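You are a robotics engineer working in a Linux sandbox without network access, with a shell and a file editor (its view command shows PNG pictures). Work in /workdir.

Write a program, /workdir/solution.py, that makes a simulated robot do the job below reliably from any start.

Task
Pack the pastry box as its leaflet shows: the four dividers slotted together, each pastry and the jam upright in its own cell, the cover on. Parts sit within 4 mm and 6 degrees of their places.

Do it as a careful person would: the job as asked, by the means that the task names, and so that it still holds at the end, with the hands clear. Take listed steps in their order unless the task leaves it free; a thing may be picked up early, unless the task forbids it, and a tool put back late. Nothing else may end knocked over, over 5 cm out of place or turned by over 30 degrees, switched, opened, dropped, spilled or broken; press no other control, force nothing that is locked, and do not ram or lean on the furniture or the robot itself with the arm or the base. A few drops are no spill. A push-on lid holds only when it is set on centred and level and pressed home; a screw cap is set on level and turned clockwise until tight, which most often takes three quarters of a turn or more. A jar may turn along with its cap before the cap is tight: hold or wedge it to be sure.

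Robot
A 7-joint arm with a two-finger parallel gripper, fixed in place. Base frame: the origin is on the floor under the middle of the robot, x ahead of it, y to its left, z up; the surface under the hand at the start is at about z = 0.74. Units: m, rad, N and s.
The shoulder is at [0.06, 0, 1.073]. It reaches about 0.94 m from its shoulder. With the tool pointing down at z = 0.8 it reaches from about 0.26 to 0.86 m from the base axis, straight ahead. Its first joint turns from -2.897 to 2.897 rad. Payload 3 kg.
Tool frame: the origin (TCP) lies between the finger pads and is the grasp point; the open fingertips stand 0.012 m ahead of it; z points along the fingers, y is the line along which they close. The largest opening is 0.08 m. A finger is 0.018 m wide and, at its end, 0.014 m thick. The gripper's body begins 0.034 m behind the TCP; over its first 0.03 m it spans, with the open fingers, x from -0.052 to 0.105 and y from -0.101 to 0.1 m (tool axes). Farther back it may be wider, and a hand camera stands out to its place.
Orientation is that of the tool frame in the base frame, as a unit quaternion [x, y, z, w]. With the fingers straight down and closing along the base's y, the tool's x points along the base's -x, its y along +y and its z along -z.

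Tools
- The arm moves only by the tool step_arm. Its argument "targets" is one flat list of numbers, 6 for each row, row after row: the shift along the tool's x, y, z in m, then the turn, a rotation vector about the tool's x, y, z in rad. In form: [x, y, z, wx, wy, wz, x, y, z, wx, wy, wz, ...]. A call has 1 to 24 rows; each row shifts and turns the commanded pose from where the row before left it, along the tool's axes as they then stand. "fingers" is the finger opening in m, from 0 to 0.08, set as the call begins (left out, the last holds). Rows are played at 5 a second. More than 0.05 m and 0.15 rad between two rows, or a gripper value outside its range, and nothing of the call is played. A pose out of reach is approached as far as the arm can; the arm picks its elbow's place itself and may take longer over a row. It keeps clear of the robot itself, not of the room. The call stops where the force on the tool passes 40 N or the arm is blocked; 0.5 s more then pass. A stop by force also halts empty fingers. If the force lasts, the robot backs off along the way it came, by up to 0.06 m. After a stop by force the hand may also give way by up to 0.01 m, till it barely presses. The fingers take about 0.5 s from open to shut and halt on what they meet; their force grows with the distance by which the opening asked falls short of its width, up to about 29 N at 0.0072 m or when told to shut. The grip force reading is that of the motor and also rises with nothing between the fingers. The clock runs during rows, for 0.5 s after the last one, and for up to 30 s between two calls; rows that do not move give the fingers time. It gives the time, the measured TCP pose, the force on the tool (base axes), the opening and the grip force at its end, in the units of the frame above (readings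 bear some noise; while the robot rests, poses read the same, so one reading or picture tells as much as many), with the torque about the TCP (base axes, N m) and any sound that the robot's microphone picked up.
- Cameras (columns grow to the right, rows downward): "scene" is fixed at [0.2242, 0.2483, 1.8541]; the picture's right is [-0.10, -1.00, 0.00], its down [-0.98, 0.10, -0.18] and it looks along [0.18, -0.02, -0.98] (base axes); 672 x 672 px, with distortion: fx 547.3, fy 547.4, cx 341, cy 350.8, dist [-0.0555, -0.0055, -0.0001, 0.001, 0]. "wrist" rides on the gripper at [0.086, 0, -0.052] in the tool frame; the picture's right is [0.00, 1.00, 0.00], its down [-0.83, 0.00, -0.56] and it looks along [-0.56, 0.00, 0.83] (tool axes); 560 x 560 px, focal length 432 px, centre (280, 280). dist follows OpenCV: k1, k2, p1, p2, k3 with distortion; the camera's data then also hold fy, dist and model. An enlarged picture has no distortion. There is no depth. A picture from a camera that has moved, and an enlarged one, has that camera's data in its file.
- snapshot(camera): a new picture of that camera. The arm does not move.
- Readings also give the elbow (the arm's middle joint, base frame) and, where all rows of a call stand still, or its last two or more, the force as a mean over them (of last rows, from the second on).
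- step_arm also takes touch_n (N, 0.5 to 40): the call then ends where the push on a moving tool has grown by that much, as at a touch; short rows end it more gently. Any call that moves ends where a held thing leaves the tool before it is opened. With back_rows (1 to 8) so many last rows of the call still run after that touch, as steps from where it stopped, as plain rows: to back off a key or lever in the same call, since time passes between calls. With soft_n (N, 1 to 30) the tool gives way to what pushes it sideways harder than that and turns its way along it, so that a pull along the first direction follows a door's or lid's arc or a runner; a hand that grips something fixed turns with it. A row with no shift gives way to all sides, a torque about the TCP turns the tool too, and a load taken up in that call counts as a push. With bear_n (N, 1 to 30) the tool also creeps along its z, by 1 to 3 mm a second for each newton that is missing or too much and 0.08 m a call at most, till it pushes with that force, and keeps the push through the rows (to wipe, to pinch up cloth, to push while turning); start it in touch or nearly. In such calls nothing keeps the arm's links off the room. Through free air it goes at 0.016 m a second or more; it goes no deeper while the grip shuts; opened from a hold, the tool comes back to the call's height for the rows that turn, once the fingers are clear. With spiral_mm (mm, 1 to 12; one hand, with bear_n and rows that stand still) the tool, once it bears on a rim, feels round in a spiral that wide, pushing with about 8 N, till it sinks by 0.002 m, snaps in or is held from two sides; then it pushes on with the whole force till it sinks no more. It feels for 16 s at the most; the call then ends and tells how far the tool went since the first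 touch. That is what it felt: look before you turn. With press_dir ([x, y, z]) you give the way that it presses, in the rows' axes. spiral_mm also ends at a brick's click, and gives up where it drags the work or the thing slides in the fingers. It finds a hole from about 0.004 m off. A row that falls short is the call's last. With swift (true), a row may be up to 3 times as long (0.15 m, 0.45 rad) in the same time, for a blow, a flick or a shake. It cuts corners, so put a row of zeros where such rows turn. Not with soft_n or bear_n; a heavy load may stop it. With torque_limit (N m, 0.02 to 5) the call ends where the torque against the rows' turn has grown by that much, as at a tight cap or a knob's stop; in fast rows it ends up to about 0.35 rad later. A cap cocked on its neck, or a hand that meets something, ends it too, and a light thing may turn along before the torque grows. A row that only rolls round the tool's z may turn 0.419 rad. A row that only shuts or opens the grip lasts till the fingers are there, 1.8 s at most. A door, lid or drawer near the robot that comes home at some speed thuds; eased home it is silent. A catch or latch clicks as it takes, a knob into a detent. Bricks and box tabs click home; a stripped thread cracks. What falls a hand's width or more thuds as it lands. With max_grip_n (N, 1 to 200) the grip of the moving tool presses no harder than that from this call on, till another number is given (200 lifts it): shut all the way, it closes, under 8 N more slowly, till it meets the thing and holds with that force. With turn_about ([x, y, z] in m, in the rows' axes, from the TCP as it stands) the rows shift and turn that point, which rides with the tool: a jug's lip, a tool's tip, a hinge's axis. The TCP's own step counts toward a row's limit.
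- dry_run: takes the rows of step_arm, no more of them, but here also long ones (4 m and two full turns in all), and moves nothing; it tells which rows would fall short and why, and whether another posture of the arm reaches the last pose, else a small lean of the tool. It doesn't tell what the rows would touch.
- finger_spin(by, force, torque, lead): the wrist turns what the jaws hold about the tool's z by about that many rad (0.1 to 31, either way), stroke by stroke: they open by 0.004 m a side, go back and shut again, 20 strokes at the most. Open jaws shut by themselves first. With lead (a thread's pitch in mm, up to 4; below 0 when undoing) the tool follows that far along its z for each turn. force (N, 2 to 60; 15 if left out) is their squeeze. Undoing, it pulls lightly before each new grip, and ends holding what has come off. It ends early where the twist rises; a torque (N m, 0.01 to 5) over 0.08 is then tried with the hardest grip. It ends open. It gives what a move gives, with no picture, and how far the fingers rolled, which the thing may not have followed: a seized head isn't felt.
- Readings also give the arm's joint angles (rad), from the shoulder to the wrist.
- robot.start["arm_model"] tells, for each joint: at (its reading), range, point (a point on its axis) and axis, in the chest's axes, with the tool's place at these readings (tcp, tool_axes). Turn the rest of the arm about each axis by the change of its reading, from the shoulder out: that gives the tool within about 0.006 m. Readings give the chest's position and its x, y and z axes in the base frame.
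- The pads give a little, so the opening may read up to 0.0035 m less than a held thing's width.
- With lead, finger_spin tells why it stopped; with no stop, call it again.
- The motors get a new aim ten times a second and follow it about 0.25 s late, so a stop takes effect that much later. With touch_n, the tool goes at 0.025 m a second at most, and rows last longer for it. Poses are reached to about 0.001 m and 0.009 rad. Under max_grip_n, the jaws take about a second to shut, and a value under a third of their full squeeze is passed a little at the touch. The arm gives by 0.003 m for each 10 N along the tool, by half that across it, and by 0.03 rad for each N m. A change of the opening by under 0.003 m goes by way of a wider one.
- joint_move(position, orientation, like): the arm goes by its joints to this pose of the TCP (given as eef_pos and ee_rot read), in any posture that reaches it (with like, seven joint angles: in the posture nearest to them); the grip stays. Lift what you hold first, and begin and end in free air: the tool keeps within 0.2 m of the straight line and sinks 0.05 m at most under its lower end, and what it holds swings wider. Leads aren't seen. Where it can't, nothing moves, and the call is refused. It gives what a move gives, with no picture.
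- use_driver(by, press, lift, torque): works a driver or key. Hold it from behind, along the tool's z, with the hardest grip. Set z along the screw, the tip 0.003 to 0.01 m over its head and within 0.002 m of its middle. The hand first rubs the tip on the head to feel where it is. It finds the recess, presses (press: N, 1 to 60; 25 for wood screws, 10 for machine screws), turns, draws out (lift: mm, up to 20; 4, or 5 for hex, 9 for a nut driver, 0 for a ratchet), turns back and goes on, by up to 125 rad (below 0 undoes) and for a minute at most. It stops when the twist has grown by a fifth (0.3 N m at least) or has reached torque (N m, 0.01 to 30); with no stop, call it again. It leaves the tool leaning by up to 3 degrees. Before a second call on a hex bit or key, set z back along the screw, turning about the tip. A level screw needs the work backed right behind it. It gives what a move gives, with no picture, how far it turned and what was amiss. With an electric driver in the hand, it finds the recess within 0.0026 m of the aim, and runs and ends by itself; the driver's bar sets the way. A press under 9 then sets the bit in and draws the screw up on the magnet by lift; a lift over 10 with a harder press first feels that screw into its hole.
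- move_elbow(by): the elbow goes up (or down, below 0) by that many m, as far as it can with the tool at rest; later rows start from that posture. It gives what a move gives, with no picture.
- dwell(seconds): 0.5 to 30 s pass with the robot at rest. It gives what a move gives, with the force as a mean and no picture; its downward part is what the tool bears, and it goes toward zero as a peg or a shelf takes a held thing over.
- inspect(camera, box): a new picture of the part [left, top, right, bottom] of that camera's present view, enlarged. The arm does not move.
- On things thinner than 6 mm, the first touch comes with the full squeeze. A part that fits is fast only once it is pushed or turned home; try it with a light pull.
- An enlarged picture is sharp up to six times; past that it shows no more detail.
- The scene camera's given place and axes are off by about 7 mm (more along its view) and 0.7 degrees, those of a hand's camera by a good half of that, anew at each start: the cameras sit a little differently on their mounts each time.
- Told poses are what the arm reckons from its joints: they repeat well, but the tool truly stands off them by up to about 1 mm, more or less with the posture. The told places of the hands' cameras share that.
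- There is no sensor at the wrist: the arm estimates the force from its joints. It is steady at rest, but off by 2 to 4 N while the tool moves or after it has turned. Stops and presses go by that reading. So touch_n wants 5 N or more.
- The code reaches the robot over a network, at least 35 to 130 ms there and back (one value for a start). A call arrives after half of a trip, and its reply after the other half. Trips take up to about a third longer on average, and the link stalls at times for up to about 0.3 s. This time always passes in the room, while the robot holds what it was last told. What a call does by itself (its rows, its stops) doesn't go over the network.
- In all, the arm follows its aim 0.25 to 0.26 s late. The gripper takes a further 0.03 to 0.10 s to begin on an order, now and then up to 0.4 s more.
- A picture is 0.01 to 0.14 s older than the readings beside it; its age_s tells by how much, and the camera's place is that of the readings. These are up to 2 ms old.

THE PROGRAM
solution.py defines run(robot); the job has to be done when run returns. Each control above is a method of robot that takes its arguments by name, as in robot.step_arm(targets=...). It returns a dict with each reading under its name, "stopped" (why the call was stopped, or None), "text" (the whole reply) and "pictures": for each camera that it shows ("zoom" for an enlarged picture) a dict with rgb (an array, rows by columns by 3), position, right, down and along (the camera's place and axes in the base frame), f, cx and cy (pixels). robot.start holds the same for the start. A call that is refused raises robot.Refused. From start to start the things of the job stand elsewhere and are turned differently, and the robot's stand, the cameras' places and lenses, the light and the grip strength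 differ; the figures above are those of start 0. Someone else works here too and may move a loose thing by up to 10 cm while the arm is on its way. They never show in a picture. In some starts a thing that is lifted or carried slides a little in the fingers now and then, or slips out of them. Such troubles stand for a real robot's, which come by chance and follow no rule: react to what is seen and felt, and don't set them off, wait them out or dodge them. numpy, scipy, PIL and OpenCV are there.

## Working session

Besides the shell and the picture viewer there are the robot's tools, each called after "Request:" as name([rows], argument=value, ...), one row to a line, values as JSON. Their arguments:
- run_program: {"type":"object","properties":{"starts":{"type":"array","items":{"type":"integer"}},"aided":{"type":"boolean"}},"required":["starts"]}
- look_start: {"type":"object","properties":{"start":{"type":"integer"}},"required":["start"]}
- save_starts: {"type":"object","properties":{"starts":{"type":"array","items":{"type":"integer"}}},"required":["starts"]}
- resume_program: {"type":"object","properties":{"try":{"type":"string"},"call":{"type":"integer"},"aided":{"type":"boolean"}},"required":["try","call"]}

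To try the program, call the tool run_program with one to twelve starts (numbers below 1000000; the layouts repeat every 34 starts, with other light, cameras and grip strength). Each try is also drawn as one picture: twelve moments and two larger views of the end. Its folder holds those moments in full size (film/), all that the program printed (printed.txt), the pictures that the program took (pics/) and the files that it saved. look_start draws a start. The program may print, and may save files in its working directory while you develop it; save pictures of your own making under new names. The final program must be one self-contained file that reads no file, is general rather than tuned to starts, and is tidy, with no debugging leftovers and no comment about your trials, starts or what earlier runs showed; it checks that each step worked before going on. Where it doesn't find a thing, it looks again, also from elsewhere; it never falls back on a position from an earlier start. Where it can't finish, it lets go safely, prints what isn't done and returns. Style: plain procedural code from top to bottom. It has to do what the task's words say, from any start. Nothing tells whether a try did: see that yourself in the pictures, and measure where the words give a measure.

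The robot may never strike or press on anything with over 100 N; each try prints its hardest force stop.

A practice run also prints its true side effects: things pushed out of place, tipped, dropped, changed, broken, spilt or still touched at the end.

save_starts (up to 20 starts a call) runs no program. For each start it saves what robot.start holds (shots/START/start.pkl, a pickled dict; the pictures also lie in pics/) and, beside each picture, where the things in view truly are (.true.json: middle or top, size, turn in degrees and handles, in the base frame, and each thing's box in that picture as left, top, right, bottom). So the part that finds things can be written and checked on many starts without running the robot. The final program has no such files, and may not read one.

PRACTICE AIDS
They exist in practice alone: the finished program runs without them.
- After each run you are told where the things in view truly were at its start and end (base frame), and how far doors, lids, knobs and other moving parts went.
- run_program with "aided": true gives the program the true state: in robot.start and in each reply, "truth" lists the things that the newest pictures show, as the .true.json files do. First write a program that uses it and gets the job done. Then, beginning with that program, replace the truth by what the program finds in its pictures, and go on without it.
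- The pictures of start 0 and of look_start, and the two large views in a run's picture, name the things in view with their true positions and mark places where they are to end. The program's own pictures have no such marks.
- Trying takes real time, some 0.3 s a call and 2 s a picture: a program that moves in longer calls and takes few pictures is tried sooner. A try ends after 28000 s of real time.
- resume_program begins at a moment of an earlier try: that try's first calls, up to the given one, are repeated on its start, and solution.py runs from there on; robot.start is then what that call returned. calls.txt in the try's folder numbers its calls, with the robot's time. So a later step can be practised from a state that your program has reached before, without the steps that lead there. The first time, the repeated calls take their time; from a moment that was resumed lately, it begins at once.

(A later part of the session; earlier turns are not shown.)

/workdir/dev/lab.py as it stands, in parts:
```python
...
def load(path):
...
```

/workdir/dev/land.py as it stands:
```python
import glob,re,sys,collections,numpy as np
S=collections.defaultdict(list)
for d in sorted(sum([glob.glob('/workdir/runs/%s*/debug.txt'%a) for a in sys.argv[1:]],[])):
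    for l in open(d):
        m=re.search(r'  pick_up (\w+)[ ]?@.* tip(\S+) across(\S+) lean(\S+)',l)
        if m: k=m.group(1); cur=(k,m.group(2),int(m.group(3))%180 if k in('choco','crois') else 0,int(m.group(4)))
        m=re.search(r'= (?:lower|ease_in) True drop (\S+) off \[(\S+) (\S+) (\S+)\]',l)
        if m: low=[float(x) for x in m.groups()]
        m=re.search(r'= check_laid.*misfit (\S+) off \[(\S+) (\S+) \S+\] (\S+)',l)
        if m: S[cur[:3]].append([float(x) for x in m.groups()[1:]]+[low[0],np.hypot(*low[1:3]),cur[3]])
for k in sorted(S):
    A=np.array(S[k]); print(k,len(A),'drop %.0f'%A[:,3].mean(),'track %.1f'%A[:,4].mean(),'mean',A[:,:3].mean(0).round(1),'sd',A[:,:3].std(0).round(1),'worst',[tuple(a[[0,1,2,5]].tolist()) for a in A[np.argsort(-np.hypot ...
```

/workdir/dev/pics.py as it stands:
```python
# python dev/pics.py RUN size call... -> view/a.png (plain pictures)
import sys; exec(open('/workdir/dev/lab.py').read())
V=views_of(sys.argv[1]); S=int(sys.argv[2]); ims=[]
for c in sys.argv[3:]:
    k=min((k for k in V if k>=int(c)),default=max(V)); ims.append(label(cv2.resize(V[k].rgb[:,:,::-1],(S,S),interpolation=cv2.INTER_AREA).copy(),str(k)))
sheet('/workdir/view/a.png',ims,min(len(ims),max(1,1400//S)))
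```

Request:
run_program(starts=[0,10,16,18,20,21,22,24,25,26], aided=true)

```text
start 0: the program ran to its end; ended at 670 s after 382 calls; force stops 0; side effects: none; picture: runs/022_start0/film.png
truly, at the start (base frame, m): pastry box middle [0.475, 0.412, 0.752], turned -45.0 degrees; long divider middle [0.289, 0.581, 0.752], turned -45.0 degrees; short divider middle [0.336, 0.619, 0.752], turned -45.0 degrees; long divider middle [0.315, 0.598, 0.752], turned -45.0 degrees; short divider middle [0.357, 0.64, 0.752], turned -45.0 degrees; mini chocolate roll middle [0.48, 0.045, 0.755], turned 37.0 degrees; mini cinnamon swirl middle [0.385, 0.275, 0.755], turned 16.0 degrees; mini croissant middle [0.34, 0.211, 0.756], turned -3.0 degrees; mini brioche middle [0.834, 0.157, 0.759], turned 75.0 degrees; mini jam pot middle [0.677, -0.013, 0.761], turned -83.0 degrees; mini brioche middle [0.595, 0.1, 0.761], turned 8.0 degrees; mini croissant middle [0.594, 0.218, 0.757], turned -6.0 degrees; mini cinnamon swirl middle [0.54, -0.026, 0.755], turned -25.0 degrees; mini chocolate roll middle [0.776, 0.207, 0.755], turned -155.0 degrees; box cover middle [0.15, 0.5, 0.779], turned 154.0 degrees; pastry pan middle [0.617, 0.14, 0.753], turned -45.0 degrees
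truly, at the end (base frame, m): box cover middle [0.475, 0.414, 0.782], turned -45.0 degrees; leaflet middle [0.627, 0.608, 0.873], turned -54.0 degrees; pastry pan middle [0.617, 0.14, 0.753], turned -45.0 degrees
The box is packed.

start 10: the program ran to its end; ended at 1580 s after 738 calls; force stops 0; side effects: none; picture: runs/022_start10/film.png
truly, at the start (base frame, m): pastry box middle [0.322, 0.485, 0.752], turned 58.0 degrees; long divider middle [0.152, 0.718, 0.752], turned -45.0 degrees; short divider middle [0.194, 0.76, 0.752], turned -45.0 degrees; long divider middle [0.318, 0.725, 0.75], turned -43.0 degrees; short divider middle [0.216, 0.781, 0.752], turned -45.0 degrees; mini chocolate roll middle [0.535, 0.143, 0.755], turned 52.0 degrees; mini cinnamon swirl middle [0.449, 0.306, 0.756], turned -103.0 degrees; mini croissant middle [0.593, 0.28, 0.757], turned 86.0 degrees; mini brioche middle [0.165, 0.418, 0.759], turned 125.0 degrees; mini jam pot middle [0.209, 0.322, 0.761], turned -79.0 degrees; mini brioche middle [0.374, 0.146, 0.759], turned -11.0 degrees; mini croissant middle [0.39, 0.252, 0.757], turned 161.0 degrees; mini cinnamon swirl middle [0.724, 0.397, 0.755], turned 75.0 degrees; mini chocolate roll middle [0.677, 0.457, 0.755], turned 170.0 degrees; box cover middle [0.062, 0.576, 0.779], turned -165.0 degrees
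truly, at the end (base frame, m): box cover middle [0.323, 0.486, 0.782], turned 58.0 degrees; leaflet middle [0.486, 0.734, 0.873], turned -46.0 degrees; pastry pan middle [0.475, 0.281, 0.753], turned -45.0 degrees
The box is packed.

start 16: the program ran to its end; ended at 655 s after 294 calls; force stops 0; side effects: none; picture: runs/022_start16/film.png
truly, at the start (base frame, m): pastry box middle [0.502, 0.401, 0.752], turned -47.0 degrees; long divider middle [0.329, 0.612, 0.752], turned -45.0 degrees; short divider middle [0.371, 0.654, 0.752], turned -45.0 degrees; long divider middle [0.35, 0.633, 0.752], turned -45.0 degrees; short divider middle [0.392, 0.675, 0.752], turned -45.0 degrees; mini chocolate roll middle [0.579, 0.218, 0.757], turned 10.0 degrees; mini cinnamon swirl middle [0.285, 0.395, 0.755], turned -132.0 degrees; mini croissant middle [0.795, 0.356, 0.756], turned 96.0 degrees; mini brioche middle [0.481, 0.106, 0.759], turned -31.0 degrees; mini jam pot middle [0.564, 0.016, 0.761], turned 95.0 degrees; mini brioche middle [0.429, 0.252, 0.759], turned -177.0 degrees; mini croissant middle [0.752, 0.168, 0.757], turned 141.0 degrees; mini cinnamon swirl middle [0.679, 0.092, 0.756], turned 132.0 degrees; mini chocolate roll middle [0.643, 0.288, 0.757], turned 31.0 degrees; box cover middle [0.209, 0.549, 0.779], turned -129.0 degrees; feed shelf middle [0.065, 0.673, 0.75], turned 45.0 degrees
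truly, at the end (base frame, m): pastry box middle [0.502, 0.401, 0.752], turned -47.0 degrees; long divider middle [0.483, 0.384, 0.753], turned -47.0 degrees; short divider middle [0.481, 0.424, 0.753], turned 43.0 degrees; long divider middle [0.522, 0.419, 0.753], turned -47.0 degrees; short divider middle [0.524, 0.379, 0.753], turned 43.0 degrees; mini chocolate roll middle [0.58, 0.217, 0.757], turned 7.0 degrees; mini cinnamon swirl middle [0.285, 0.395, 0.755], turned -132.0 degrees; mini croissant middle [0.493, 0.476, 0.761], turned 144.0 degrees; mini brioche middle [0.481, 0.106, 0.759], turned -31.0 degrees; mini brioche middle [0.429, 0.252, 0.759], turned -177.0 degrees; mini croissant middle [0.686, 0.3, 0.759], turned 118.0 degrees; mini chocolate roll middle [0.643, 0.289, 0.757], turned 29.0 degrees; box cover middle [0.209, 0.549, 0.779], turned -129.0 degrees; leaflet middle [0.641, 0.636, 0.873], turned -50.0 degrees; pastry pan middle [0.653, 0.177, 0.753], turned -45.0 degrees
Stopped: the croissant did not get into its place
Not in place: croissant, swirl, chocolate roll, brioche, jam, brioche, chocolate roll, swirl, croissant, cover

start 18: the program ran to its end; ended at 802 s after 450 calls; force stops 0; side effects: none; picture: runs/022_start18/film.png
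truly, at the start (base frame, m): pastry box middle [0.534, 0.235, 0.752], turned 92.0 degrees; long divider middle [0.615, 0.5, 0.752], turned -90.0 degrees; short divider middle [0.675, 0.5, 0.752], turned -90.0 degrees; long divider middle [0.645, 0.5, 0.752], turned -90.0 degrees; short divider middle [0.705, 0.5, 0.752], turned -90.0 degrees; mini chocolate roll middle [0.71, -0.16, 0.755], turned 18.0 degrees; mini cinnamon swirl middle [0.698, 0.086, 0.755], turned -1.0 degrees; mini croissant middle [0.677, 0.267, 0.756], turned -94.0 degrees; mini brioche middle [0.374, 0.159, 0.759], turned 178.0 degrees; mini jam pot middle [0.727, -0.095, 0.761], turned -94.0 degrees; mini brioche middle [0.373, 0.029, 0.759], turned 174.0 degrees; mini croissant middle [0.503, 0.059, 0.757], turned -143.0 degrees; mini cinnamon swirl middle [0.612, 0.013, 0.756], turned 31.0 degrees; mini chocolate roll middle [0.489, -0.094, 0.757], turned 175.0 degrees; box cover middle [0.478, 0.466, 0.779], turned 4.0 degrees; pastry pan middle [0.525, -0.022, 0.753], turned -90.0 degrees
truly, at the end (base frame, m): pastry box middle [0.533, 0.235, 0.752], turned 93.0 degrees; box cover middle [0.532, 0.236, 0.782], turned 92.0 degrees; pastry pan middle [0.525, -0.022, 0.753], turned -90.0 degrees; leaflet middle [0.873, 0.217, 0.873], turned -80.0 degrees
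The box is packed.

start 20: the program ran to its end; ended at 750 s after 416 calls; force stops 0; side effects: none; picture: runs/022_start20/film.png
truly, at the start (base frame, m): pastry box middle [0.266, 0.462, 0.752], turned -152.0 degrees; long divider middle [0.169, 0.701, 0.752], turned -45.0 degrees; short divider middle [0.194, 0.76, 0.752], turned -45.0 degrees; long divider middle [0.173, 0.739, 0.752], turned -45.0 degrees; short divider middle [0.216, 0.781, 0.752], turned -45.0 degrees; mini chocolate roll middle [0.438, 0.216, 0.757], turned -69.0 degrees; mini cinnamon swirl middle [0.46, 0.086, 0.755], turned -83.0 degrees; mini croissant middle [0.436, 0.541, 0.756], turned 63.0 degrees; mini brioche middle [0.288, 0.233, 0.759], turned -80.0 degrees; mini jam pot middle [0.379, 0.14, 0.761], turned -3.0 degrees; mini brioche middle [0.65, 0.356, 0.759], turned 26.0 degrees; mini croissant middle [0.552, 0.129, 0.756], turned 77.0 degrees; mini cinnamon swirl middle [0.678, 0.442, 0.755], turned 156.0 degrees; mini chocolate roll middle [0.517, 0.342, 0.757], turned -143.0 degrees; box cover middle [0.048, 0.639, 0.779], turned 137.0 degrees; pastry pan middle [0.475, 0.281, 0.753], turned -45.0 degrees
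truly, at the end (base frame, m): pastry box middle [0.265, 0.462, 0.752], turned -152.0 degrees; box cover middle [0.265, 0.462, 0.782], turned -152.0 degrees; pastry pan middle [0.475, 0.281, 0.753], turned -45.0 degrees; leaflet middle [0.45, 0.756, 0.873], turned -47.0 degrees
The box is packed.

start 21: the program ran to its end; ended at 741 s after 386 calls; force stops 0; side effects: none; picture: runs/022_start21/film.png
truly, at the start (base frame, m): pastry box middle [0.492, 0.363, 0.752], turned 76.0 degrees; long divider middle [0.295, 0.575, 0.752], turned -43.0 degrees; short divider middle [0.371, 0.583, 0.752], turned -45.0 degrees; long divider middle [0.35, 0.562, 0.752], turned -45.0 degrees; short divider middle [0.392, 0.605, 0.752], turned -45.0 degrees; mini chocolate roll middle [0.62, 0.181, 0.757], turned -134.0 degrees; mini cinnamon swirl middle [0.314, 0.239, 0.755], turned -10.0 degrees; mini croissant middle [0.659, 0.235, 0.757], turned -38.0 degrees; mini brioche middle [0.564, 0.133, 0.761], turned 156.0 degrees; mini jam pot middle [0.458, 0.06, 0.761], turned 153.0 degrees; mini brioche middle [0.541, -0.019, 0.759], turned 159.0 degrees; mini croissant middle [0.418, 0.143, 0.756], turned 146.0 degrees; mini cinnamon swirl middle [0.726, 0.198, 0.756], turned 8.0 degrees; mini chocolate roll middle [0.756, 0.103, 0.757], turned 29.0 degrees; box cover middle [0.228, 0.451, 0.779], turned 134.0 degrees; pastry pan middle [0.662, 0.131, 0.753], turned -42.0 degrees
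truly, at the end (base frame, m): pastry box middle [0.492, 0.363, 0.752], turned 76.0 degrees; box cover middle [0.493, 0.363, 0.782], turned 76.0 degrees; leaflet middle [0.717, 0.495, 0.873], turned -46.0 degrees; pastry pan middle [0.662, 0.131, 0.753], turned -42.0 degrees
Not in place: croissant

start 22: the program ran to its end; ended at 816 s after 434 calls; force stops 0; side effects: none; picture: runs/022_start22/film.png
truly, at the start (base frame, m): pastry box middle [0.431, 0.481, 0.752], turned -45.0 degrees; long divider middle [0.293, 0.691, 0.75], turned -45.0 degrees; short divider middle [0.336, 0.76, 0.752], turned -45.0 degrees; long divider middle [0.315, 0.739, 0.752], turned -45.0 degrees; short divider middle [0.357, 0.781, 0.752], turned -45.0 degrees; mini chocolate roll middle [0.599, 0.501, 0.755], turned 37.0 degrees; mini cinnamon swirl middle [0.761, 0.356, 0.755], turned 94.0 degrees; mini croissant middle [0.598, 0.331, 0.757], turned -40.0 degrees; mini brioche middle [0.499, 0.601, 0.759], turned -140.0 degrees; mini jam pot middle [0.424, 0.273, 0.761], turned 3.0 degrees; mini brioche middle [0.369, 0.333, 0.759], turned 175.0 degrees; mini croissant middle [0.644, 0.191, 0.757], turned 101.0 degrees; mini cinnamon swirl middle [0.557, 0.26, 0.756], turned 175.0 degrees; mini chocolate roll middle [0.817, 0.413, 0.755], turned 128.0 degrees; box cover middle [0.18, 0.612, 0.779], turned 117.0 degrees; pastry pan middle [0.596, 0.226, 0.753], turned -44.0 degrees
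truly, at the end (base frame, m): pastry box middle [0.431, 0.483, 0.752], turned -45.0 degrees; box cover middle [0.432, 0.484, 0.782], turned -45.0 degrees; leaflet middle [0.641, 0.715, 0.873], turned -39.0 degrees; pastry pan middle [0.596, 0.226, 0.753], turned -44.0 degrees
The box is packed.

start 24: the program ran to its end; ended at 872 s after 463 calls; force stops 0; side effects: none; picture: runs/022_start24/film.png
truly, at the start (base frame, m): pastry box middle [0.519, 0.32, 0.752], turned -130.0 degrees; long divider middle [0.368, 0.573, 0.752], turned -45.0 degrees; short divider middle [0.407, 0.619, 0.752], turned -45.0 degrees; long divider middle [0.385, 0.598, 0.752], turned -45.0 degrees; short divider middle [0.428, 0.64, 0.752], turned -45.0 degrees; mini chocolate roll middle [0.704, 0.154, 0.757], turned -138.0 degrees; mini cinnamon swirl middle [0.786, 0.17, 0.756], turned -84.0 degrees; mini croissant middle [0.691, 0.267, 0.757], turned -123.0 degrees; mini brioche middle [0.45, 0.144, 0.759], turned -59.0 degrees; mini jam pot middle [0.718, 0.072, 0.762], turned -98.0 degrees; mini brioche middle [0.912, 0.249, 0.759], turned 46.0 degrees; mini croissant middle [0.827, 0.058, 0.756], turned 64.0 degrees; mini cinnamon swirl middle [0.771, 0.004, 0.755], turned 149.0 degrees; mini chocolate roll middle [0.611, -0.025, 0.755], turned 157.0 degrees; box cover middle [0.285, 0.445, 0.779], turned -73.0 degrees; feed shelf middle [0.1, 0.638, 0.75], turned 45.0 degrees
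truly, at the end (base frame, m): pastry box middle [0.519, 0.32, 0.752], turned -130.0 degrees; box cover middle [0.517, 0.319, 0.782], turned -130.0 degrees; pastry pan middle [0.688, 0.139, 0.753], turned -45.0 degrees; leaflet middle [0.7, 0.59, 0.873], turned -39.0 degrees
The box is packed.

start 25: the program ran to its end; ended at 688 s after 368 calls; force stops 0; side effects: none; picture: runs/022_start25/film.png
truly, at the start (base frame, m): pastry box middle [0.519, 0.485, 0.752], turned 55.0 degrees; long divider middle [0.33, 0.651, 0.75], turned -46.0 degrees; short divider middle [0.407, 0.689, 0.752], turned -45.0 degrees; long divider middle [0.385, 0.668, 0.752], turned -45.0 degrees; short divider middle [0.428, 0.711, 0.752], turned -45.0 degrees; mini chocolate roll middle [0.526, 0.136, 0.755], turned 54.0 degrees; mini cinnamon swirl middle [0.554, 0.302, 0.755], turned 41.0 degrees; mini croissant middle [0.391, 0.339, 0.756], turned 154.0 degrees; mini brioche middle [0.64, 0.127, 0.761], turned 75.0 degrees; mini jam pot middle [0.893, 0.239, 0.761], turned -55.0 degrees; mini brioche middle [0.795, 0.227, 0.761], turned 139.0 degrees; mini croissant middle [0.455, 0.286, 0.756], turned 24.0 degrees; mini cinnamon swirl middle [0.687, 0.211, 0.756], turned 5.0 degrees; mini chocolate roll middle [0.689, 0.017, 0.755], turned 15.0 degrees; box cover middle [0.252, 0.549, 0.779], turned -41.0 degrees; pastry pan middle [0.687, 0.211, 0.753], turned -45.0 degrees
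truly, at the end (base frame, m): pastry box middle [0.519, 0.486, 0.752], turned 55.0 degrees; box cover middle [0.52, 0.486, 0.782], turned 55.0 degrees; leaflet middle [0.805, 0.539, 0.873], turned -42.0 degrees; pastry pan middle [0.687, 0.211, 0.753], turned -45.0 degrees
The box is packed.

start 26: the program ran to its end; ended at 769 s after 410 calls; force stops 0; side effects: none; picture: runs/022_start26/film.png
truly, at the start (base frame, m): pastry box middle [0.327, 0.463, 0.752], turned 111.0 degrees; long divider middle [0.346, 0.665, 0.752], turned -45.0 degrees; short divider middle [0.336, 0.76, 0.752], turned -45.0 degrees; long divider middle [0.282, 0.77, 0.752], turned -49.0 degrees; short divider middle [0.357, 0.781, 0.752], turned -45.0 degrees; mini chocolate roll middle [0.512, 0.279, 0.757], turned -38.0 degrees; mini cinnamon swirl middle [0.473, 0.205, 0.755], turned -33.0 degrees; mini croissant middle [0.593, 0.075, 0.756], turned -125.0 degrees; mini brioche middle [0.399, 0.276, 0.759], turned -169.0 degrees; mini jam pot middle [0.74, 0.206, 0.761], turned 0.0 degrees; mini brioche middle [0.506, 0.596, 0.759], turned -92.0 degrees; mini croissant middle [0.763, 0.427, 0.756], turned 44.0 degrees; mini cinnamon swirl middle [0.611, 0.382, 0.756], turned 68.0 degrees; mini chocolate roll middle [0.718, 0.315, 0.757], turned 70.0 degrees; box cover middle [0.134, 0.644, 0.779], turned 135.0 degrees; pastry pan middle [0.617, 0.281, 0.753], turned -45.0 degrees
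truly, at the end (base frame, m): pastry box middle [0.327, 0.462, 0.752], turned 111.0 degrees; box cover middle [0.327, 0.463, 0.782], turned 111.0 degrees; pastry pan middle [0.617, 0.281, 0.753], turned -45.0 degrees; leaflet middle [0.657, 0.714, 0.873], turned -53.0 degrees
The box is packed.
```

```bash
cd /workdir && N=16 W=130 python dev/sum.py 022; python dev/land.py 022 | cut -c1-200; grep -h "line_up" runs/022_*/debug.txt | awk '{print $4}' | sort | uniq -c; grep -h " dividers " runs/022_*/debug.txt | tr ' ' '\n' | grep / | sort | head -5 | tr '\n' ' '
```

```text
== 022_start0 fills 14 70 END real 691s The box is packed.
   15 found box@[470 410 740] m0.76 s0.94 err[-5 -2 0] -180deg
   15 found cover@[151 496 740] m0.83 s0.82 err[1 -4 0] 0deg
   32 found choco@[480 45 740] m0.91 s1.00 err[-296 -162 0] 10deg
   290 WAYOUT [8.0 0.0 0.0]
   382 TRUTH []
== 022_start10 fills 26 9 END real 1585s The box is packed.
   17 found box@[330 484 740] m0.83 s1.00 err[8 -1 0] 0deg
   17 found cover@[69 579 740] m0.86 s1.00 err[7 3 0] 180deg
   68 pick_up short@[217 780 751] m0.76 s0.87 err[1 -1 -1] -0deg u-10 tip-1 across90 lean7 spin1.0 r0.79 cost1.7 gap14 PARK[0.239 0.625]
   118 = check_laid long @[345 471 752] m0.75 s0.88 err[44 -29 -1] 0deg misfit 0.37 off [-0.6 -0.5 0.0] 0.2 (4s)
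   128 TRUE long divider now [0.346, 0.473, 0.753] -122.0 0 nearest old 52 mm
   273 STOP stopped in row 11: the held thing left the tool; the commanded pose is [0.2685 0.4136 0.8279] [-1.0 -0.7 -1.2] 0.0216
   274 lose jam@[268 414 794] m0.80 s0.66 err[60 30 54]
   280 found jam@[210 382 780] m0.64 s1.00 err[1 -1 -2] TUMBLED180
   283 pick_up jam@[210 382 780] m0.75 s0.94 err[1 -1 -2] u0 tip17 across0 lean42 spin1.6 r0.41 cost5.5 gap56 TUMBLED180 PARK[0.204 0.351
   304 OUT ['out of reach, approached as far as the arm can: row 1 (row 1: joint 1, 7 at its end (1 is at the shoulder); short by 0.008 m
   305 OUT ['out of reach, approached as far as the arm can: row 1 (row 1: joint 1, 7 at its end (1 is at the shoulder); short by 0.027 m
   308 OUT ['out of reach, approached as far as the arm can: row 1 (row 1: joint 1, 7 at its end (1 is at the shoulder); short by 0.031 m
   309 OUT ['out of reach, approached as far as the arm can: row 1 (row 1: joint 1, 7 at its end (1 is at the shoulder); short by 0.026 m
   311 lose jam@[204 351 772] m0.00 s0.00 err[8 -5 5] tilt91
   311 = check_laid jam@[204 351 772] m0.00 s0.00 err[8 -5 5] tilt91 aside (7s)
   313 OUT ['out of reach, approached as far as the arm can: row 1 (row 1: joint 1, 7 at its end (1 is at the shoulder); short by 0.03 m 
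   ... 66 more
== 022_start16 fills 16 55 END real 883s Stopped: the croissant did not get into its place Not in pla
   19 found box@[498 398 740] m0.74 s1.00 err[-4 -3 0] 179deg
   19 found cover@[207 545 740] m0.91 s1.00 err[-2 -4 0] 180deg
   165 STOP stopped in row 16: the held thing left the tool; the commanded pose is [0.6764 0.3107 0.8222] [0.1 -0.9 -2.2] 0.0265
   166 lose crois@[676 311 796] m0.75 s0.76 err[-119 -45 56] -28deg
   172 found crois@[691 297 769] m0.64 s0.93 err[-118 -54 7] -62deg TUMBLED110
   176 pick_up crois@[795 356 740] m0.83 s0.93 err[0 0 0] -0deg u0 tip14 across90 lean18 spin1.2 r0.82 cost2.9 gap53 PARK[0.715 0.184] t0
   192 = check_laid crois@[716 183 742] m0.74 s1.00 err[-36 15 1] -39deg aside
   208 STOP stopped in row 16: the held thing left the tool; the commanded pose is [0.5917 0.2771 0.8219] [-0.5 -0.1 2.1] 0.0281
   209 lose crois@[592 277 796] m0.76 s0.85 err[-160 109 55] 39deg
   217 found crois@[596 251 742] m0.70 s0.97 err[-156 83 1] -105deg
   221 pick_up crois@[691 293 769] m0.71 s0.95 err[-116 -54 7] -77deg u-8 tip1 across115 lean24 spin2.1 r0.69 cost6.3 gap54 TUMBLED110 PA
   230 WAYOUT [8.5 -8.5 0.0]
   231 STOP stopped in row 5: the held thing left the tool; the commanded pose is [0.6915 0.2935 0.8143] [1.4 0.2 -2.1] 0.0251
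   232 lose crois@[700 286 801] m0.55 s0.88 err[-106 -59 40] -85deg
   232 = pick_up False gap 0.0 (19s)
   238 found crois@[683 313 756] m0.63 s0.92 err[-112 -59 -1] 77deg TUMBLED90
   ... 10 more
== 022_start18 fills 17 02 END real 864s The box is packed.
   69 = check_laid long @[509 234 753] m0.72 s0.87 err[-0 -1 0] -1deg misfit 0.75 off [-0.7 -1.1 -0.0] 0.0
   254 hold brioc@[541 172 793] m0.81 s0.70 err[2 0 -3] tilt1 gap 18.1 CHANGED 5.4
   262 = check_laid brioc@[531 172 743] m0.88 s0.93 err[-0 -0 1] misfit 1.15 off [-0.1 4.6 -0.0] 0.0
   273 WAYOUT [4.0 0.0 0.0]
   319 WAYOUT [-5.7 5.7 0.0]
   376 pick_up crois@[502 59 741] m0.79 s0.99 err[-1 -0 0] 0deg u0 tip14 across90 lean18 spin0.5 r0.45 cost1.9 gap53 PARK[0.530 0.010] t0
   450 TRUTH ['cho 2.9mm 1deg t0']
== 022_start20 fills 15 50 END real 768s The box is packed.
   34 = get_bearings missing ['long divider', 'short divider', 'jam'] (238s)
   38 OUT ["out of reach, approached as far as the arm can: row 21 (row 21: the arm would meet the robot's body; short by 0.01 m and 0.1
   39 OUT ["out of reach, approached as far as the arm can: row 1 (row 1: the arm would meet the robot's body; short by 0.01 m and 0.122
   40 OUT ["out of reach, approached as far as the arm can: row 1 (row 1: the arm would meet the robot's body; short by 0.0 m and 0.087 
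   42 OUT ["out of reach, approached as far as the arm can: row 1 (row 1: the arm would meet the robot's body; short by 0.01 m and 0.122
   43 OUT ["out of reach, approached as far as the arm can: row 1 (row 1: the arm would meet the robot's body; short by 0.0 m and 0.087 
   58 = find_missing ['long divider', 'short divider'] (34s)
   327 WAYOUT [-0.0 -4.0 0.0]
   369 TRUE box cover now [-0.034, 0.629, 0.779] 137.0 0 nearest old 83 mm
   370 TRUE box cover now [-0.046, 0.628, 0.779] 137.0 0 nearest old 12 mm
   370 lose cover@[48 638 740] m0.14 s0.68 err[94 10 0] -0deg
   370 = pick_up False gap 79.5
   414 TRUTH []
== 022_start21 fills 19 41 END real 823s Not in place: croissant
   15 found box@[493 357 740] m0.84 s1.00 err[1 -6 0] 1deg
   15 found cover@[234 449 740] m0.76 s0.92 err[6 -2 0] 0deg
   275 WAYOUT [-5.7 5.7 0.0]
   276 STOP stopped in row 4: the held thing left the tool; the commanded pose is [0.7529 0.1095 0.7945] [0.3 -0.9 3.6] 0.0342
   277 lose choco@[753 109 760] m0.84 s0.79 err[-1 5 18] -1deg
   277 = pick_up False gap 4.3 (11s)
   299 WAYOUT [0.0 8.0 0.0]
   350 = check_laid crois@[558 415 743] m0.82 s0.97 err[-1 2 -0] 1deg misfit 1.61 off [2.1 -0.2 0.0] 9.7
   350 = side_step False (7s)
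   350 = side_step False (6s)
   350 = side_step False (7s)
   386 TRUTH ['cro 1.7mm 9deg t0']
== 022_start22 fills 17 15 END real 863s The box is packed.
   15 found box@[427 475 740] m0.81 s1.00 err[-4 -6 0] -180deg
   15 found cover@[179 605 740] m0.79 s1.00 err[-1 -7 0] -0deg
   194 hold swirl@[467 519 794] m0.68 s0.83 err[-0 0 1] tilt3 gap 40.7 CHANGED 4.1
   323 TRUE mini cinnamon swirl now [0.85, 0.355, 0.755] 100.0 0 nearest old 89 mm
   326 = pick_up False gap 56.8 (11s)
   329 lose swirl@[760 355 740] m0.10 s0.99 err[-90 0 0]
   341 pick_up swirl@[849 356 740] m0.74 s0.99 err[-1 1 0] u0 tip18 across120 lean42 spin3.2 r0.86 cost1.3 gap57 PARK[0.640 0.460] t0
   434 TRUTH []
== 022_start24 fills 19 72 END real 943s The box is packed.
   150 pick_up crois@[826 58 740] m0.80 s0.97 err[-1 0 -0] -1deg u0 tip7 across135 lean0 spin1.8 r0.77 cost2.8 gap60 PARK[0.644 0.087] t0
   174 TRUE mini croissant now [0.64, 0.155, 0.757] 69.0 0 nearest old 66 mm
   177 = pick_up False gap 52.8 (8s)
   181 lose crois@[643 88 741] m0.11 s0.98 err[3 -67 0] -0deg
   190 pick_up crois@[690 266 741] m0.79 s0.99 err[-1 -1 0] -0deg u0 tip16 across90 lean14 spin0.6 r0.68 cost3.2 gap53 PARK[0.691 0.386] 
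   198 WAYOUT [-0.0 -4.0 0.0]
   220 hold crois@[599 333 793] m0.77 s0.84 err[1 -1 -1] -1deg tilt2 gap 35.9 CHANGED 1.0
   284 hold brioc@[555 360 745] m0.70 s0.73 err[-3 -5 1] gap 17.9 CHANGED 7.9
   284 = lower False drop 0.0 off [0.9 0.2 0.5] F [-0.3 -0.7 -0.5] (5s)
   293 = check_laid brioc@[565 372 743] m0.70 s1.00 err[1 -1 0] misfit 1.73 off [-6.9 0.4 0.0] 0.0
   355 hold brioc@[480 270 794] m0.86 s0.55 err[1 -1 1] tilt3 gap 18.1 CHANGED 1.4
   463 TRUTH []
== 022_start25 fills 14 87 END real 746s The box is packed.
   267 hold brioc@[553 535 744] m0.66 s0.73 err[-0 -1 0] gap 17.8 CHANGED 2.9
   368 TRUTH []
== 022_start26 fills 17 69 END real 756s The box is packed.
   15 found box@[322 465 740] m0.76 s1.00 err[-5 2 0] 0deg
   15 found cover@[129 643 740] m0.65 s1.00 err[-5 -1 0] 1deg
   101 = pick_up False gap 80.1 (4s)
   107 = pick_up False gap 80.1
   261 WAYOUT [8.0 0.0 0.0]
   301 WAYOUT [-2.8 -2.8 0.0]
   321 WAYOUT [-5.7 -5.7 0.0]
   334 pick_up crois@[593 74 740] m0.84 s0.93 err[0 -1 0] -0deg u0 tip14 across90 lean0 spin0.8 r0.54 cost0.0 gap53 PARK[0.602 0.233] t0
   410 TRUTH []
('brioc', '27', 0) 20 drop 0 track 0.4 mean [-0.3  0.6  0. ] sd [1.6 1.  0. ] worst [(-6.9, 0.4, 0.0, 0.0), (-0.1, 4.6, 0.0, 12.0), (1.5, -0.2, 0.0, 0.0)]
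('choco', '11', 90) 13 drop 13 track 0.4 mean [-0.  -0.1 -1. ] sd [0.4 0.4 0.7] worst [(0.6, 0.8, -1.3, 0.0), (-0.4, -0.7, -1.1, 0.0), (0.6, -0.5, -1.3, 0.0)]
('choco', '13', 0) 3 drop 11 track 0.5 mean [ 0.1 -0.8 -0.3] sd [0.1 0.7 0.7] worst [(0.0, -1.4, -1.0, 0.0), (0.3, -1.3, -0.4, 0.0), (0.0, 0.2, 0.6, 0.0)]
('choco', '23', 0) 2 drop 3 track 0.4 mean [ 0.6 -0.7  0. ] sd [0.2 0.4 0.1] worst [(0.3, -1.1, -0.1, 0.0), (0.8, -0.3, 0.1, 24.0)]
('cover', '55', 0) 9 drop 0 track 0.5 mean [ 0.3 -0.5  0. ] sd [0.2 0.6 0.1] worst [(0.2, -1.3, 0.2, 0.0), (0.2, -1.3, -0.1, 0.0), (0.4, -1.0, 0.1, 0.0)]
('crois', '14', 90) 18 drop 10 track 0.4 mean [0.1 0.3 0.4] sd [0.7 0.5 2.6] worst [(2.1, -0.2, 9.7, 0.0), (-1.2, 0.5, -1.6, 0.0), (0.8, 1.0, 2.0, 0.0)]
('jam', '22', 0) 8 drop 0 track 0.3 mean [0.  0.5 0. ] sd [0.2 0.5 0. ] worst [(0.1, 1.4, 0.0, 0.0), (0.4, 0.8, -0.0, 0.0), (0.0, 0.8, -0.0, 0.0)]
('jam', '32', 0) 1 drop 0 track 0.9 mean [0.4 0.5 0. ] sd [0. 0. 0.] worst [(0.4, 0.5, 0.0, 34.0)]
('long', '-1', 0) 18 drop 0 track 0.5 mean [-0.2 -0.2 -0. ] sd [0.7 0.5 0.2] worst [(-1.5, 0.4, -0.3, 0.0), (1.4, -0.1, -0.1, 7.0), (-1.2, -0.7, -0.1, 0.0)]
('long', '-5', 0) 3 drop 0 track 0.4 mean [ 0.  -0.2 -0.2] sd [0.9 0.4 0.3] worst [(1.3, -0.5, -0.2, 0.0), (-0.8, 0.3, 0.2, 0.0), (-0.5, -0.4, -0.5, 0.0)]
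('short', '-1', 0) 7 drop 0 track 0.4 mean [0.4 0.3 0. ] sd [0.6 0.1 0.2] worst [(1.3, 0.2, -0.2, 14.0), (-0.8, 0.5, -0.3, 0.0), (0.8, -0.0, -0.3, 0.0)]
('short', '-5', 0) 13 drop 0 track 0.6 mean [ 0.3  0.1 -0. ] sd [0.8 0.4 0.2] worst [(1.8, 0.1, -0.1, 7.0), (1.5, 0.1, 0.6, 7.0), (-0.7, 0.9, 0.0, 0.0)]
('swirl', '18', 0) 18 drop 4 track 0.5 mean [0.1 0.3 0. ] sd [0.4 0.9 0. ] worst [(-0.3, -1.7, -0.0, 0.0), (-0.5, 1.6, -0.0, 0.0), (0.1, 1.6, -0.0, 0.0)]
     19 1
      4 2
      6 3
     24 4
0.64/0.83 0.64/0.89 0.64/0.91 0.65/0.91 0.65/0.98 
```

```bash
cd /workdir && cut -c1-170 runs/022_start21/debug.txt | sed -n '/ fill 12 crois/,/= check_laid/p' | head -20; cut -c1-190 runs/022_start16/debug.txt | sed -n '/ fill 4 crois/,$p' | grep -v "refit\|line_up" | head -70; python dev/pics.py 022_start21 350 334 340 344 346 347 350
```

```text
330  620 fill 12 croissant ---------- real 701s
333  625   pick_up crois@[660 236 741] m0.80 s1.00 err[1 1 0] 1deg u0 tip14 across90 lean0 spin-1.0 r0.64 cost1.0 gap53 
335  629     refit approach True crois@[659 237 741] m0.81 s1.00 err[0 2 0] -0deg moved 1.8 0.6
335  629     refit approach True crois@[659 237 741] m0.74 s1.00 err[0 2 0] -0deg moved 0.6 0.1
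335  629     refit approach True pan@[663 131 740] m0.75 s0.85 err[1 0 -1] 0deg moved 0.2 0.1
341  639     refit take_hold True crois@[658 239 741] m0.61 s0.84 err[-1 3 0] -8deg moved 2.3 6.9
342  641   = pick_up True gap 36.7 (11s)
344  646   hold crois@[559 412 795] m0.61 s0.84 err[-1 -0 1] -8deg gap 36.7 
344  646   refit check_box True box@[491 364 740] m0.94 s0.17 err[-1 1 0] 0deg moved 1.3 0.0
347  650   hold crois@[558 413 753] m0.61 s0.84 err[-1 -0 1] -8deg gap 36.7 
347  650   = lower True drop 9.7 off [-0.1 -0.1 -0.0] F [0.7 -1.0 -1.8] (4s)
350  654     refit stands True box@[491 364 740] m0.89 s0.25 err[-1 1 0] 0deg moved 0.1 0.0
350  654     refit stands True crois@[558 415 743] m0.82 s0.97 err[-1 2 -0] 1deg moved 2.2 9.2
350  654   = check_laid crois@[558 415 743] m0.82 s0.97 err[-1 2 -0] 1deg misfit 1.61 off [2.1 -0.2 0.0] 9.7 
350  654 fill 12 croissant ---------- real 729s
350  654   = side_step False (7s)
350  654 fill 12 croissant ---------- real 736s
350  654   = side_step False (7s)
350  654 fill 12 croissant ---------- real 743s
350  654   = side_step False (6s)
152  285 fill 4 croissant ---------- real 403s
155  290   pick_up crois@[752 168 742] m0.75 s0.99 err[-0 -0 1] -0deg u0 tip14 across90 lean0 spin2.2 r0.71 cost1.0 gap53 
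164  305   = pick_up True gap 36.7 (9s)
165  309   STOP stopped in row 16: the held thing left the tool; the commanded pose is [0.6764 0.3107 0.8222] [0.1 -0.9 -2.2] 0.0265
166  311   lose crois@[676 311 796] m0.75 s0.76 err[-119 -45 56] -28deg
166  311 find_missing croissant lost ['croissant']
172  322   found crois@[691 297 769] m0.64 s0.93 err[-118 -54 7] -62deg TUMBLED110
172  322 = find_missing [] (74s)
172  322 fill 4 croissant ---------- real 494s
176  362   = side_step True 
176  362   pick_up crois@[795 356 740] m0.83 s0.93 err[0 0 0] -0deg u0 tip14 across90 lean18 spin1.2 r0.82 cost2.9 gap53 PARK[0.715 0.184] t0
185  381   = pick_up True gap 35.8 (13s)
187  383   hold crois@[714 184 795] m0.73 s0.83 err[-38 16 54] -45deg gap 35.8 
189  388   = lower True drop 7.2 off [0.0 -0.1 0.4] F [-1.4 1.6 -1.0] 
192  390   = check_laid crois@[716 183 742] m0.74 s1.00 err[-36 15 1] -39deg aside 
192  390 fill 4 croissant ---------- real 538s
198  404   pick_up crois@[716 183 742] m0.80 s0.99 err[-36 15 1] -39deg u0 tip14 across90 lean0 spin-1.6 r0.68 cost1.0 gap53 
207  419   = pick_up True gap 37.0 (11s)
208  423   STOP stopped in row 16: the held thing left the tool; the commanded pose is [0.5917 0.2771 0.8219] [-0.5 -0.1 2.1] 0.0281
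209  424   lose crois@[592 277 796] m0.76 s0.85 err[-160 109 55] 39deg
209  424 find_missing croissant lost ['croissant']
217  440   found crois@[596 251 742] m0.70 s0.97 err[-156 83 1] -105deg 
217  440 = find_missing [] (50s)
217  440 fill 4 croissant ---------- real 612s
217  440   = side_step True (6s)
221  480   = side_step True (7s)
221  480   pick_up crois@[691 293 769] m0.71 s0.95 err[-116 -54 7] -77deg u-8 tip1 across115 lean24 spin2.1 r0.69 cost6.3 gap54 TUMBLED110 PARK[0.666 0.197] t60
230  503     WAYOUT [8.5 -8.5 0.0]
231  504     STOP stopped in row 5: the held thing left the tool; the commanded pose is  [0.6915 0.2935 0.8143] [1.4 0.2 -2.1] 0.0251
232  506     lose crois@[700 286 801] m0.55 s0.88 err[-106 -59 40] -85deg
232  506   = pick_up False gap 0.0 (19s)
232  506 find_missing croissant lost ['croissant']
238  518   found crois@[683 313 756] m0.63 s0.92 err[-112 -59 -1] 77deg TUMBLED90
238  518 = find_missing [] (54s)
238  518 fill 4 croissant ---------- real 719s
238  518   = side_step True (8s)
241  554   = side_step True (6s)
241  554   pick_up crois@[596 255 742] m0.65 s0.84 err[-156 87 1] -107deg u0 tip16 across90 lean18 spin0.1 r0.59 cost3.7 gap53 PARK[0.676 0.207] t0
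243  564   = pick_up False gap 79.9 (5s)
243  564 fill 4 croissant ---------- real 756s
243  564   = side_step True (7s)
246  575   = side_step True (7s)
246  575   pick_up crois@[597 257 742] m0.61 s0.88 err[-155 89 1] -99deg u0 tip16 across90 lean21 spin0.3 r0.60 cost2.6 gap53 PARK[0.676 0.207] t0
254  594     WAYOUT [8.0 0.0 0.0]
255  596   = pick_up True gap 37.0 (15s)
257  598   hold crois@[677 207 795] m0.44 s0.54 err[-75 39 54] -99deg gap 37.0 
259  602   STOP stopped in row 4: the force on the tool changed by as much as was aske [0.6772 0.2052 0.7691] [-0.3 -1.8 1.8] 0.037
259  602   = lower True drop 0.0 off [-0.5 0.5 -0.2] F [-0.3 -1.8 1.8] 
265  609   = check_laid crois@[673 204 742] m0.66 s0.99 err[-79 36 1] -107deg aside 
265  609 fill 4 croissant ---------- real 804s
268  612   pick_up crois@[673 204 742] m0.67 s1.00 err[-79 36 1] -106deg u0 tip14 across90 lean0 spin0.3 r0.65 cost1.0 gap53 
277  627   = pick_up True gap 35.8 (11s)
279  632   hold crois@[500 483 795] m0.57 s0.83 err[-295 127 55] -143deg gap 35.3 
282  636   hold crois@[498 484 754] m0.57 s0.83 err[4 -2 -4] 176deg tilt74 gap 35.1 CHANGED 1.7
282  636   = lower True drop 9.9 off [-0.2 -0.3 0.3] F [1.3 0.1 2.5] (4s)
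288  644     lose crois@[495 475 743] m0.56 s0.92 err[2 -1 -2] -180deg tilt109
288  644   = check_laid crois@[495 475 743] m0.56 s0.92 err[2 -1 -2] -180deg tilt109 aside 
288  644 find_missing croissant lost ['croissant']
294  655   found crois@[505 486 767] m0.70 s0.98 err[0 -0 1] -0deg tilt109 TUMBLED108
294  655 = find_missing [] (47s)
294  655 fill 4 croissant ---------- real 881s
294  655   = side_step False 
294  655 fill 4 croissant ---------- real 881s
294  655   = side_step False 
294  655 fill 4 croissant ---------- real 882s
294  655   = side_step False 
294  655 fill 4 croissant ---------- real 882s
294  655   = side_step False 
294  655 fill 4 croissant ---------- real 883s
294  655   = side_step False 
```

View /workdir/view/a.png

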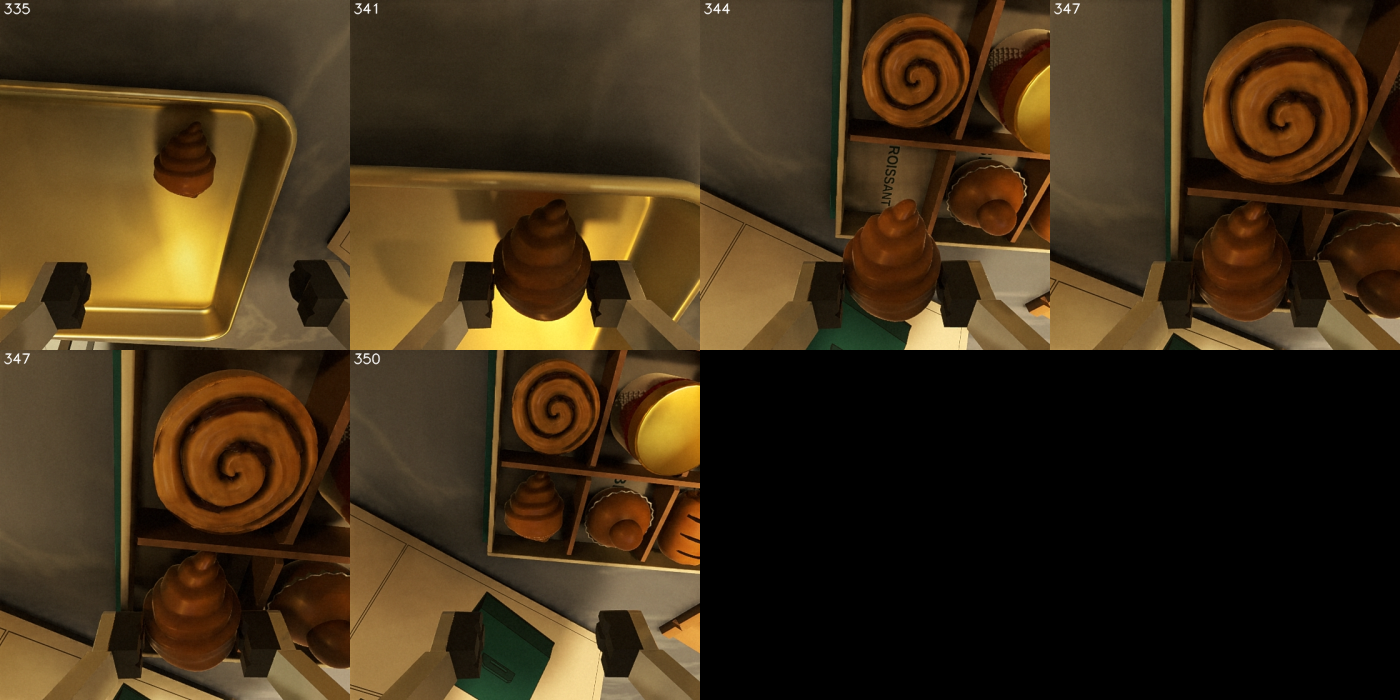

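```bash
cd /workdir && cut -c1-150 runs/022_start10/debug.txt | sed -n '/ fill 8 jam/,/ fill 9 /p' | grep -v "refit\|line_up\|side_step\|find_missing\| hold " | awk '{k=$3 $4; if ($3=="OUT" && last=="OUT") next; last=$3; print}' | head -70; python - <<'EOF'
import pickle,numpy as np
L=pickle.load(open('/workdir/runs/022_start10/calls.pkl','rb'))
for i in list(range(281,316)):
    n,k,r=L[i]
    if 'joint angles' in r and n!='snapshot' and len(k.get('targets',[0]*30))>24: print(i,n,len(k.get('targets',[]))//6,np.round(r['eef_pos'],2),np.round(r['joint angles'],1))
EOF
```

```text
260  530 fill 8 jam ---------- real 635s
263  536   pick_up jam@[209 320 739] m0.83 s0.95 err[0 -2 -1] u0 tip22 across150 lean12 spin-0.1 r0.35 cost0.5 gap56 
272  551   = pick_up True gap 38.5 (12s)
273  553   STOP stopped in row 11: the held thing left the tool; the commanded pose is [0.2685 0.4136 0.8279] [-1.0 -0.7 -1.2] 0.0216
274  555   lose jam@[268 414 794] m0.80 s0.66 err[60 30 54]
280  566   found jam@[210 382 780] m0.64 s1.00 err[1 -1 -2] TUMBLED180
280  566 fill 8 jam ---------- real 693s
283  598   pick_up jam@[210 382 780] m0.75 s0.94 err[1 -1 -2] u0 tip17 across0 lean42 spin1.6 r0.41 cost5.5 gap56 TUMBLED180 PARK[0.204 0.351] t110
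292  621   = pick_up True gap 38.5 (14s)
299  637   STOP stopped in row 4: the force on the tool changed by as much as was aske [0.2189 0.3451 0.7678] [0.2 0.4 -0.9] 0.0385
299  637   = lower True drop 0.0 off [-0.2 0.1 0.5] F [0.2 0.4 -0.9] (4s)
304  642     OUT ['out of reach, approached as far as the arm can: row 1 (row 1: joint 1, 7 at its end (1 is at the shoulder); short by 0.008 m and 0.
311  649     lose jam@[204 351 772] m0.00 s0.00 err[8 -5 5] tilt91
311  649   = check_laid jam@[204 351 772] m0.00 s0.00 err[8 -5 5] tilt91 aside (7s)
313  651   OUT ['out of reach, approached as far as the arm can: row 1 (row 1: joint 1, 7 at its end (1 is at the shoulder); short by 0.03 m and 0.0 r
339  690   found jam@[210 335 764] m0.64 s1.00 err[7 -3 -11] tilt91 TUMBLED133
339  690 fill 8 jam ---------- real 817s
343  727   pick_up jam@[207 332 764] m0.54 s1.00 err[3 -5 -11] tilt91 u2 tip13 across105 lean13 spin-0.4 r0.38 cost5.5 gap56 TUMBLED133 PARK[0.203 0.3
345  738     lose jam@[207 332 764] m0.35 s1.00 err[3 -5 -11] tilt91
345  738   = pick_up False gap 79.5 (5s)
356  777   found jam@[194 354 758] m0.73 s0.92 err[-1 -2 -2] tilt91 TUMBLED90
356  777 fill 8 jam ---------- real 916s
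359  805   pick_up jam@[194 355 758] m0.75 s1.00 err[-0 -1 -2] tilt91 u-1 tip8 across60 lean35 spin-1.5 r0.38 cost3.4 gap56 TUMBLED90 PARK[0.193 0.356
368  825   = pick_up True gap 38.5 (13s)
374  837   = lower True drop 0.0 off [-0.2 -0.3 0.2] F [-0.2 0.0 0.2] 
379  843     OUT ['out of reach, approached as far as the arm can: row 1 (row 1: joint 1, 7 at its end (1 is at the shoulder); short by 0.011 m and 0.
386  849     lose jam@[193 355 749] m0.00 s0.00 err[21 -12 6]
386  849   = check_laid jam@[193 355 749] m0.00 s0.00 err[21 -12 6] aside (7s)
388  851   OUT ['out of reach, approached as far as the arm can: row 1 (row 1: joint 1, 7 at its end (1 is at the shoulder); short by 0.03 m and 0.0 r
444  927   found jam@[182 364 782] m0.76 s1.00 err[-0 -1 0] TUMBLED178
444  927 fill 8 jam ---------- real 1039s
450  969   pick_up jam@[183 364 782] m0.72 s0.93 err[0 -1 0] u-2 tip17 across105 lean42 spin1.6 r0.38 cost5.6 gap56 TUMBLED178 PARK[0.194 0.349] t110
459  993   = pick_up True gap 38.9 (12s)
463 1002   = lower True drop 0.0 off [0.3 0.1 0.5] F [-0.2 0.3 0.0] 
471 1014     lose jam@[195 340 772] m0.56 s1.00 err[3 -3 5] tilt91
471 1014   = check_laid jam@[195 340 772] m0.56 s1.00 err[3 -3 5] tilt91 aside (6s)
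477 1024   found jam@[181 352 767] m0.62 s0.99 err[3 -4 -14] tilt91 TUMBLED178
477 1024 fill 8 jam ---------- real 1125s
480 1056   pick_up jam@[184 353 767] m0.66 s0.94 err[6 -3 -14] tilt91 u1 tip8 across15 lean34 spin0.1 r0.37 cost6.7 gap56 TUMBLED178 PARK[0.194 0.349]
485 1076     TRUE mini jam pot now [0.183, 0.354, 0.76] 50.0 91 nearest old 6 mm
489 1081   = pick_up False gap 56.1 (10s)
489 1081 fill 8 jam ---------- real 1167s
492 1097   pick_up jam@[179 355 767] m0.61 s0.95 err[-4 2 -14] tilt91 u1 tip8 across15 lean34 spin0.1 r0.37 cost6.7 gap56 TUMBLED178 PARK[0.194 0.349]
503 1124   = pick_up False gap 55.6 (11s)
503 1124 fill 8 jam ---------- real 1204s
506 1140   pick_up jam@[179 356 767] m0.56 s0.94 err[-2 4 -14] tilt91 u3 tip8 across45 lean34 spin-0.4 r0.38 cost6.8 gap56 TUMBLED178 PARK[0.194 0.349
515 1164   = pick_up True gap 42.4 (12s)
519 1174   = lower True drop 10.6 off [-0.6 0.4 0.3] F [-0.1 -1.2 -0.8] 
523 1178     TIGHT route -1000.0
527 1186     lose jam@[193 349 772] m0.35 s1.00 err[-18 21 5] tilt91
527 1186   = check_laid jam@[193 349 772] m0.35 s1.00 err[-18 21 5] tilt91 aside (6s)
533 1196   found jam@[213 355 757] m0.67 s0.95 err[1 -2 -3] tilt91 TUMBLED91
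533 1196 fill 8 jam ---------- real 1283s
536 1224   pick_up jam@[213 355 757] m0.77 s0.93 err[0 -1 -3] tilt91 u-3 tip15 across120 lean3 spin-0.4 r0.37 cost3.3 gap56 TUMBLED91 PARK[0.213 0.351
545 1243   = pick_up True gap 38.4 (11s)
545 1243   put_away held
549 1253     = lower True drop 10.0 off [-0.1 0.2 0.5] F [0.1 -0.5 -0.3] 
555 1261       lose jam@[225 342 749] m0.29 s1.00 err[-16 2 6]
555 1261     = check_laid jam@[225 342 749] m0.29 s1.00 err[-16 2 6] aside (4s)
561 1272   found jam@[232 344 739] m0.83 s0.96 err[0 -1 -1] 
561 1272 fill 8 jam ---------- real 1340s
564 1278   pick_up jam@[233 344 739] m0.82 s0.94 err[1 -1 -1] u0 tip22 across0 lean0 spin0.5 r0.38 cost0.0 gap56 
573 1293   = pick_up True gap 38.7 (9s)
578 1301   = lower True drop 0.5 off [-0.4 0.2 0.3] F [0.0 0.4 -0.7] (5s)
581 1305   = check_laid jam@[322 485 742] m0.82 s0.93 err[0 -1 -1] misfit 0.05 off [-0.2 0.1 0.0] -0.0 
581 1305 fill 9 brioche ---------- real 1365s
282 step_arm 21 [0.22 0.38 0.97] [ 1.1 -0.2  0.2  2.6 -0.4  0.8 -1.2]
284 step_arm 13 [0.16 0.4  0.81] [ 1.1  0.3  0.4  2.4 -1.   1.  -0.4]
288 step_arm 5 [0.21 0.38 0.76] [ 1.1  0.5  0.3  2.4 -1.2  0.9 -0.3]
292 step_arm 5 [0.21 0.38 0.82] [ 1.1  0.3  0.3  2.5 -1.1  0.9 -0.4]
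293 step_arm 24 [0.22 0.35 0.84] [ 1.1  0.1  0.2  2.7 -1.   0.7  1.9]
294 step_arm 10 [0.22 0.34 0.82] [ 2.6  0.4 -1.2  2.8 -0.3  0.3  2. ]
295 move_elbow 0 [0.22 0.34 0.82] [ 2.6  0.4 -1.2  2.8 -0.3  0.3  2. ]
299 step_arm 5 [0.22 0.35 0.77] [ 2.4  0.6 -0.9  2.7  0.   0.2  1.8]
301 step_arm 5 [0.22 0.34 0.84] [ 2.8  0.5 -1.3  2.8  0.   0.4  1.8]
304 step_arm 15 [0.22 0.35 0.86] [ 2.9  0.3 -1.5  2.8 -0.4  0.5  2.1]
305 step_arm 11 [0.22 0.35 0.86] [ 2.9  0.3 -1.5  2.8 -0.4  0.5  2.1]
306 move_elbow 0 [0.22 0.35 0.86] [ 2.9  0.3 -1.5  2.8 -0.4  0.5  2.1]
308 step_arm 14 [0.22 0.35 0.86] [ 2.9  0.3 -1.5  2.8 -0.4  0.5  2.1]
309 step_arm 11 [0.22 0.35 0.86] [ 2.8  0.3 -1.5  2.8 -0.4  0.5  2.1]
310 move_elbow 0 [0.22 0.35 0.86] [ 2.8  0.3 -1.5  2.8 -0.4  0.5  2.1]
313 step_arm 16 [0.22 0.35 0.86] [ 2.9  0.3 -1.5  2.8 -0.4  0.5  2.1]
314 step_arm 11 [0.22 0.35 0.86] [ 2.9  0.3 -1.5  2.8 -0.4  0.5  2.1]
315 move_elbow 0 [0.22 0.35 0.86] [ 2.9  0.3 -1.5  2.8 -0.4  0.5  2.1]
```

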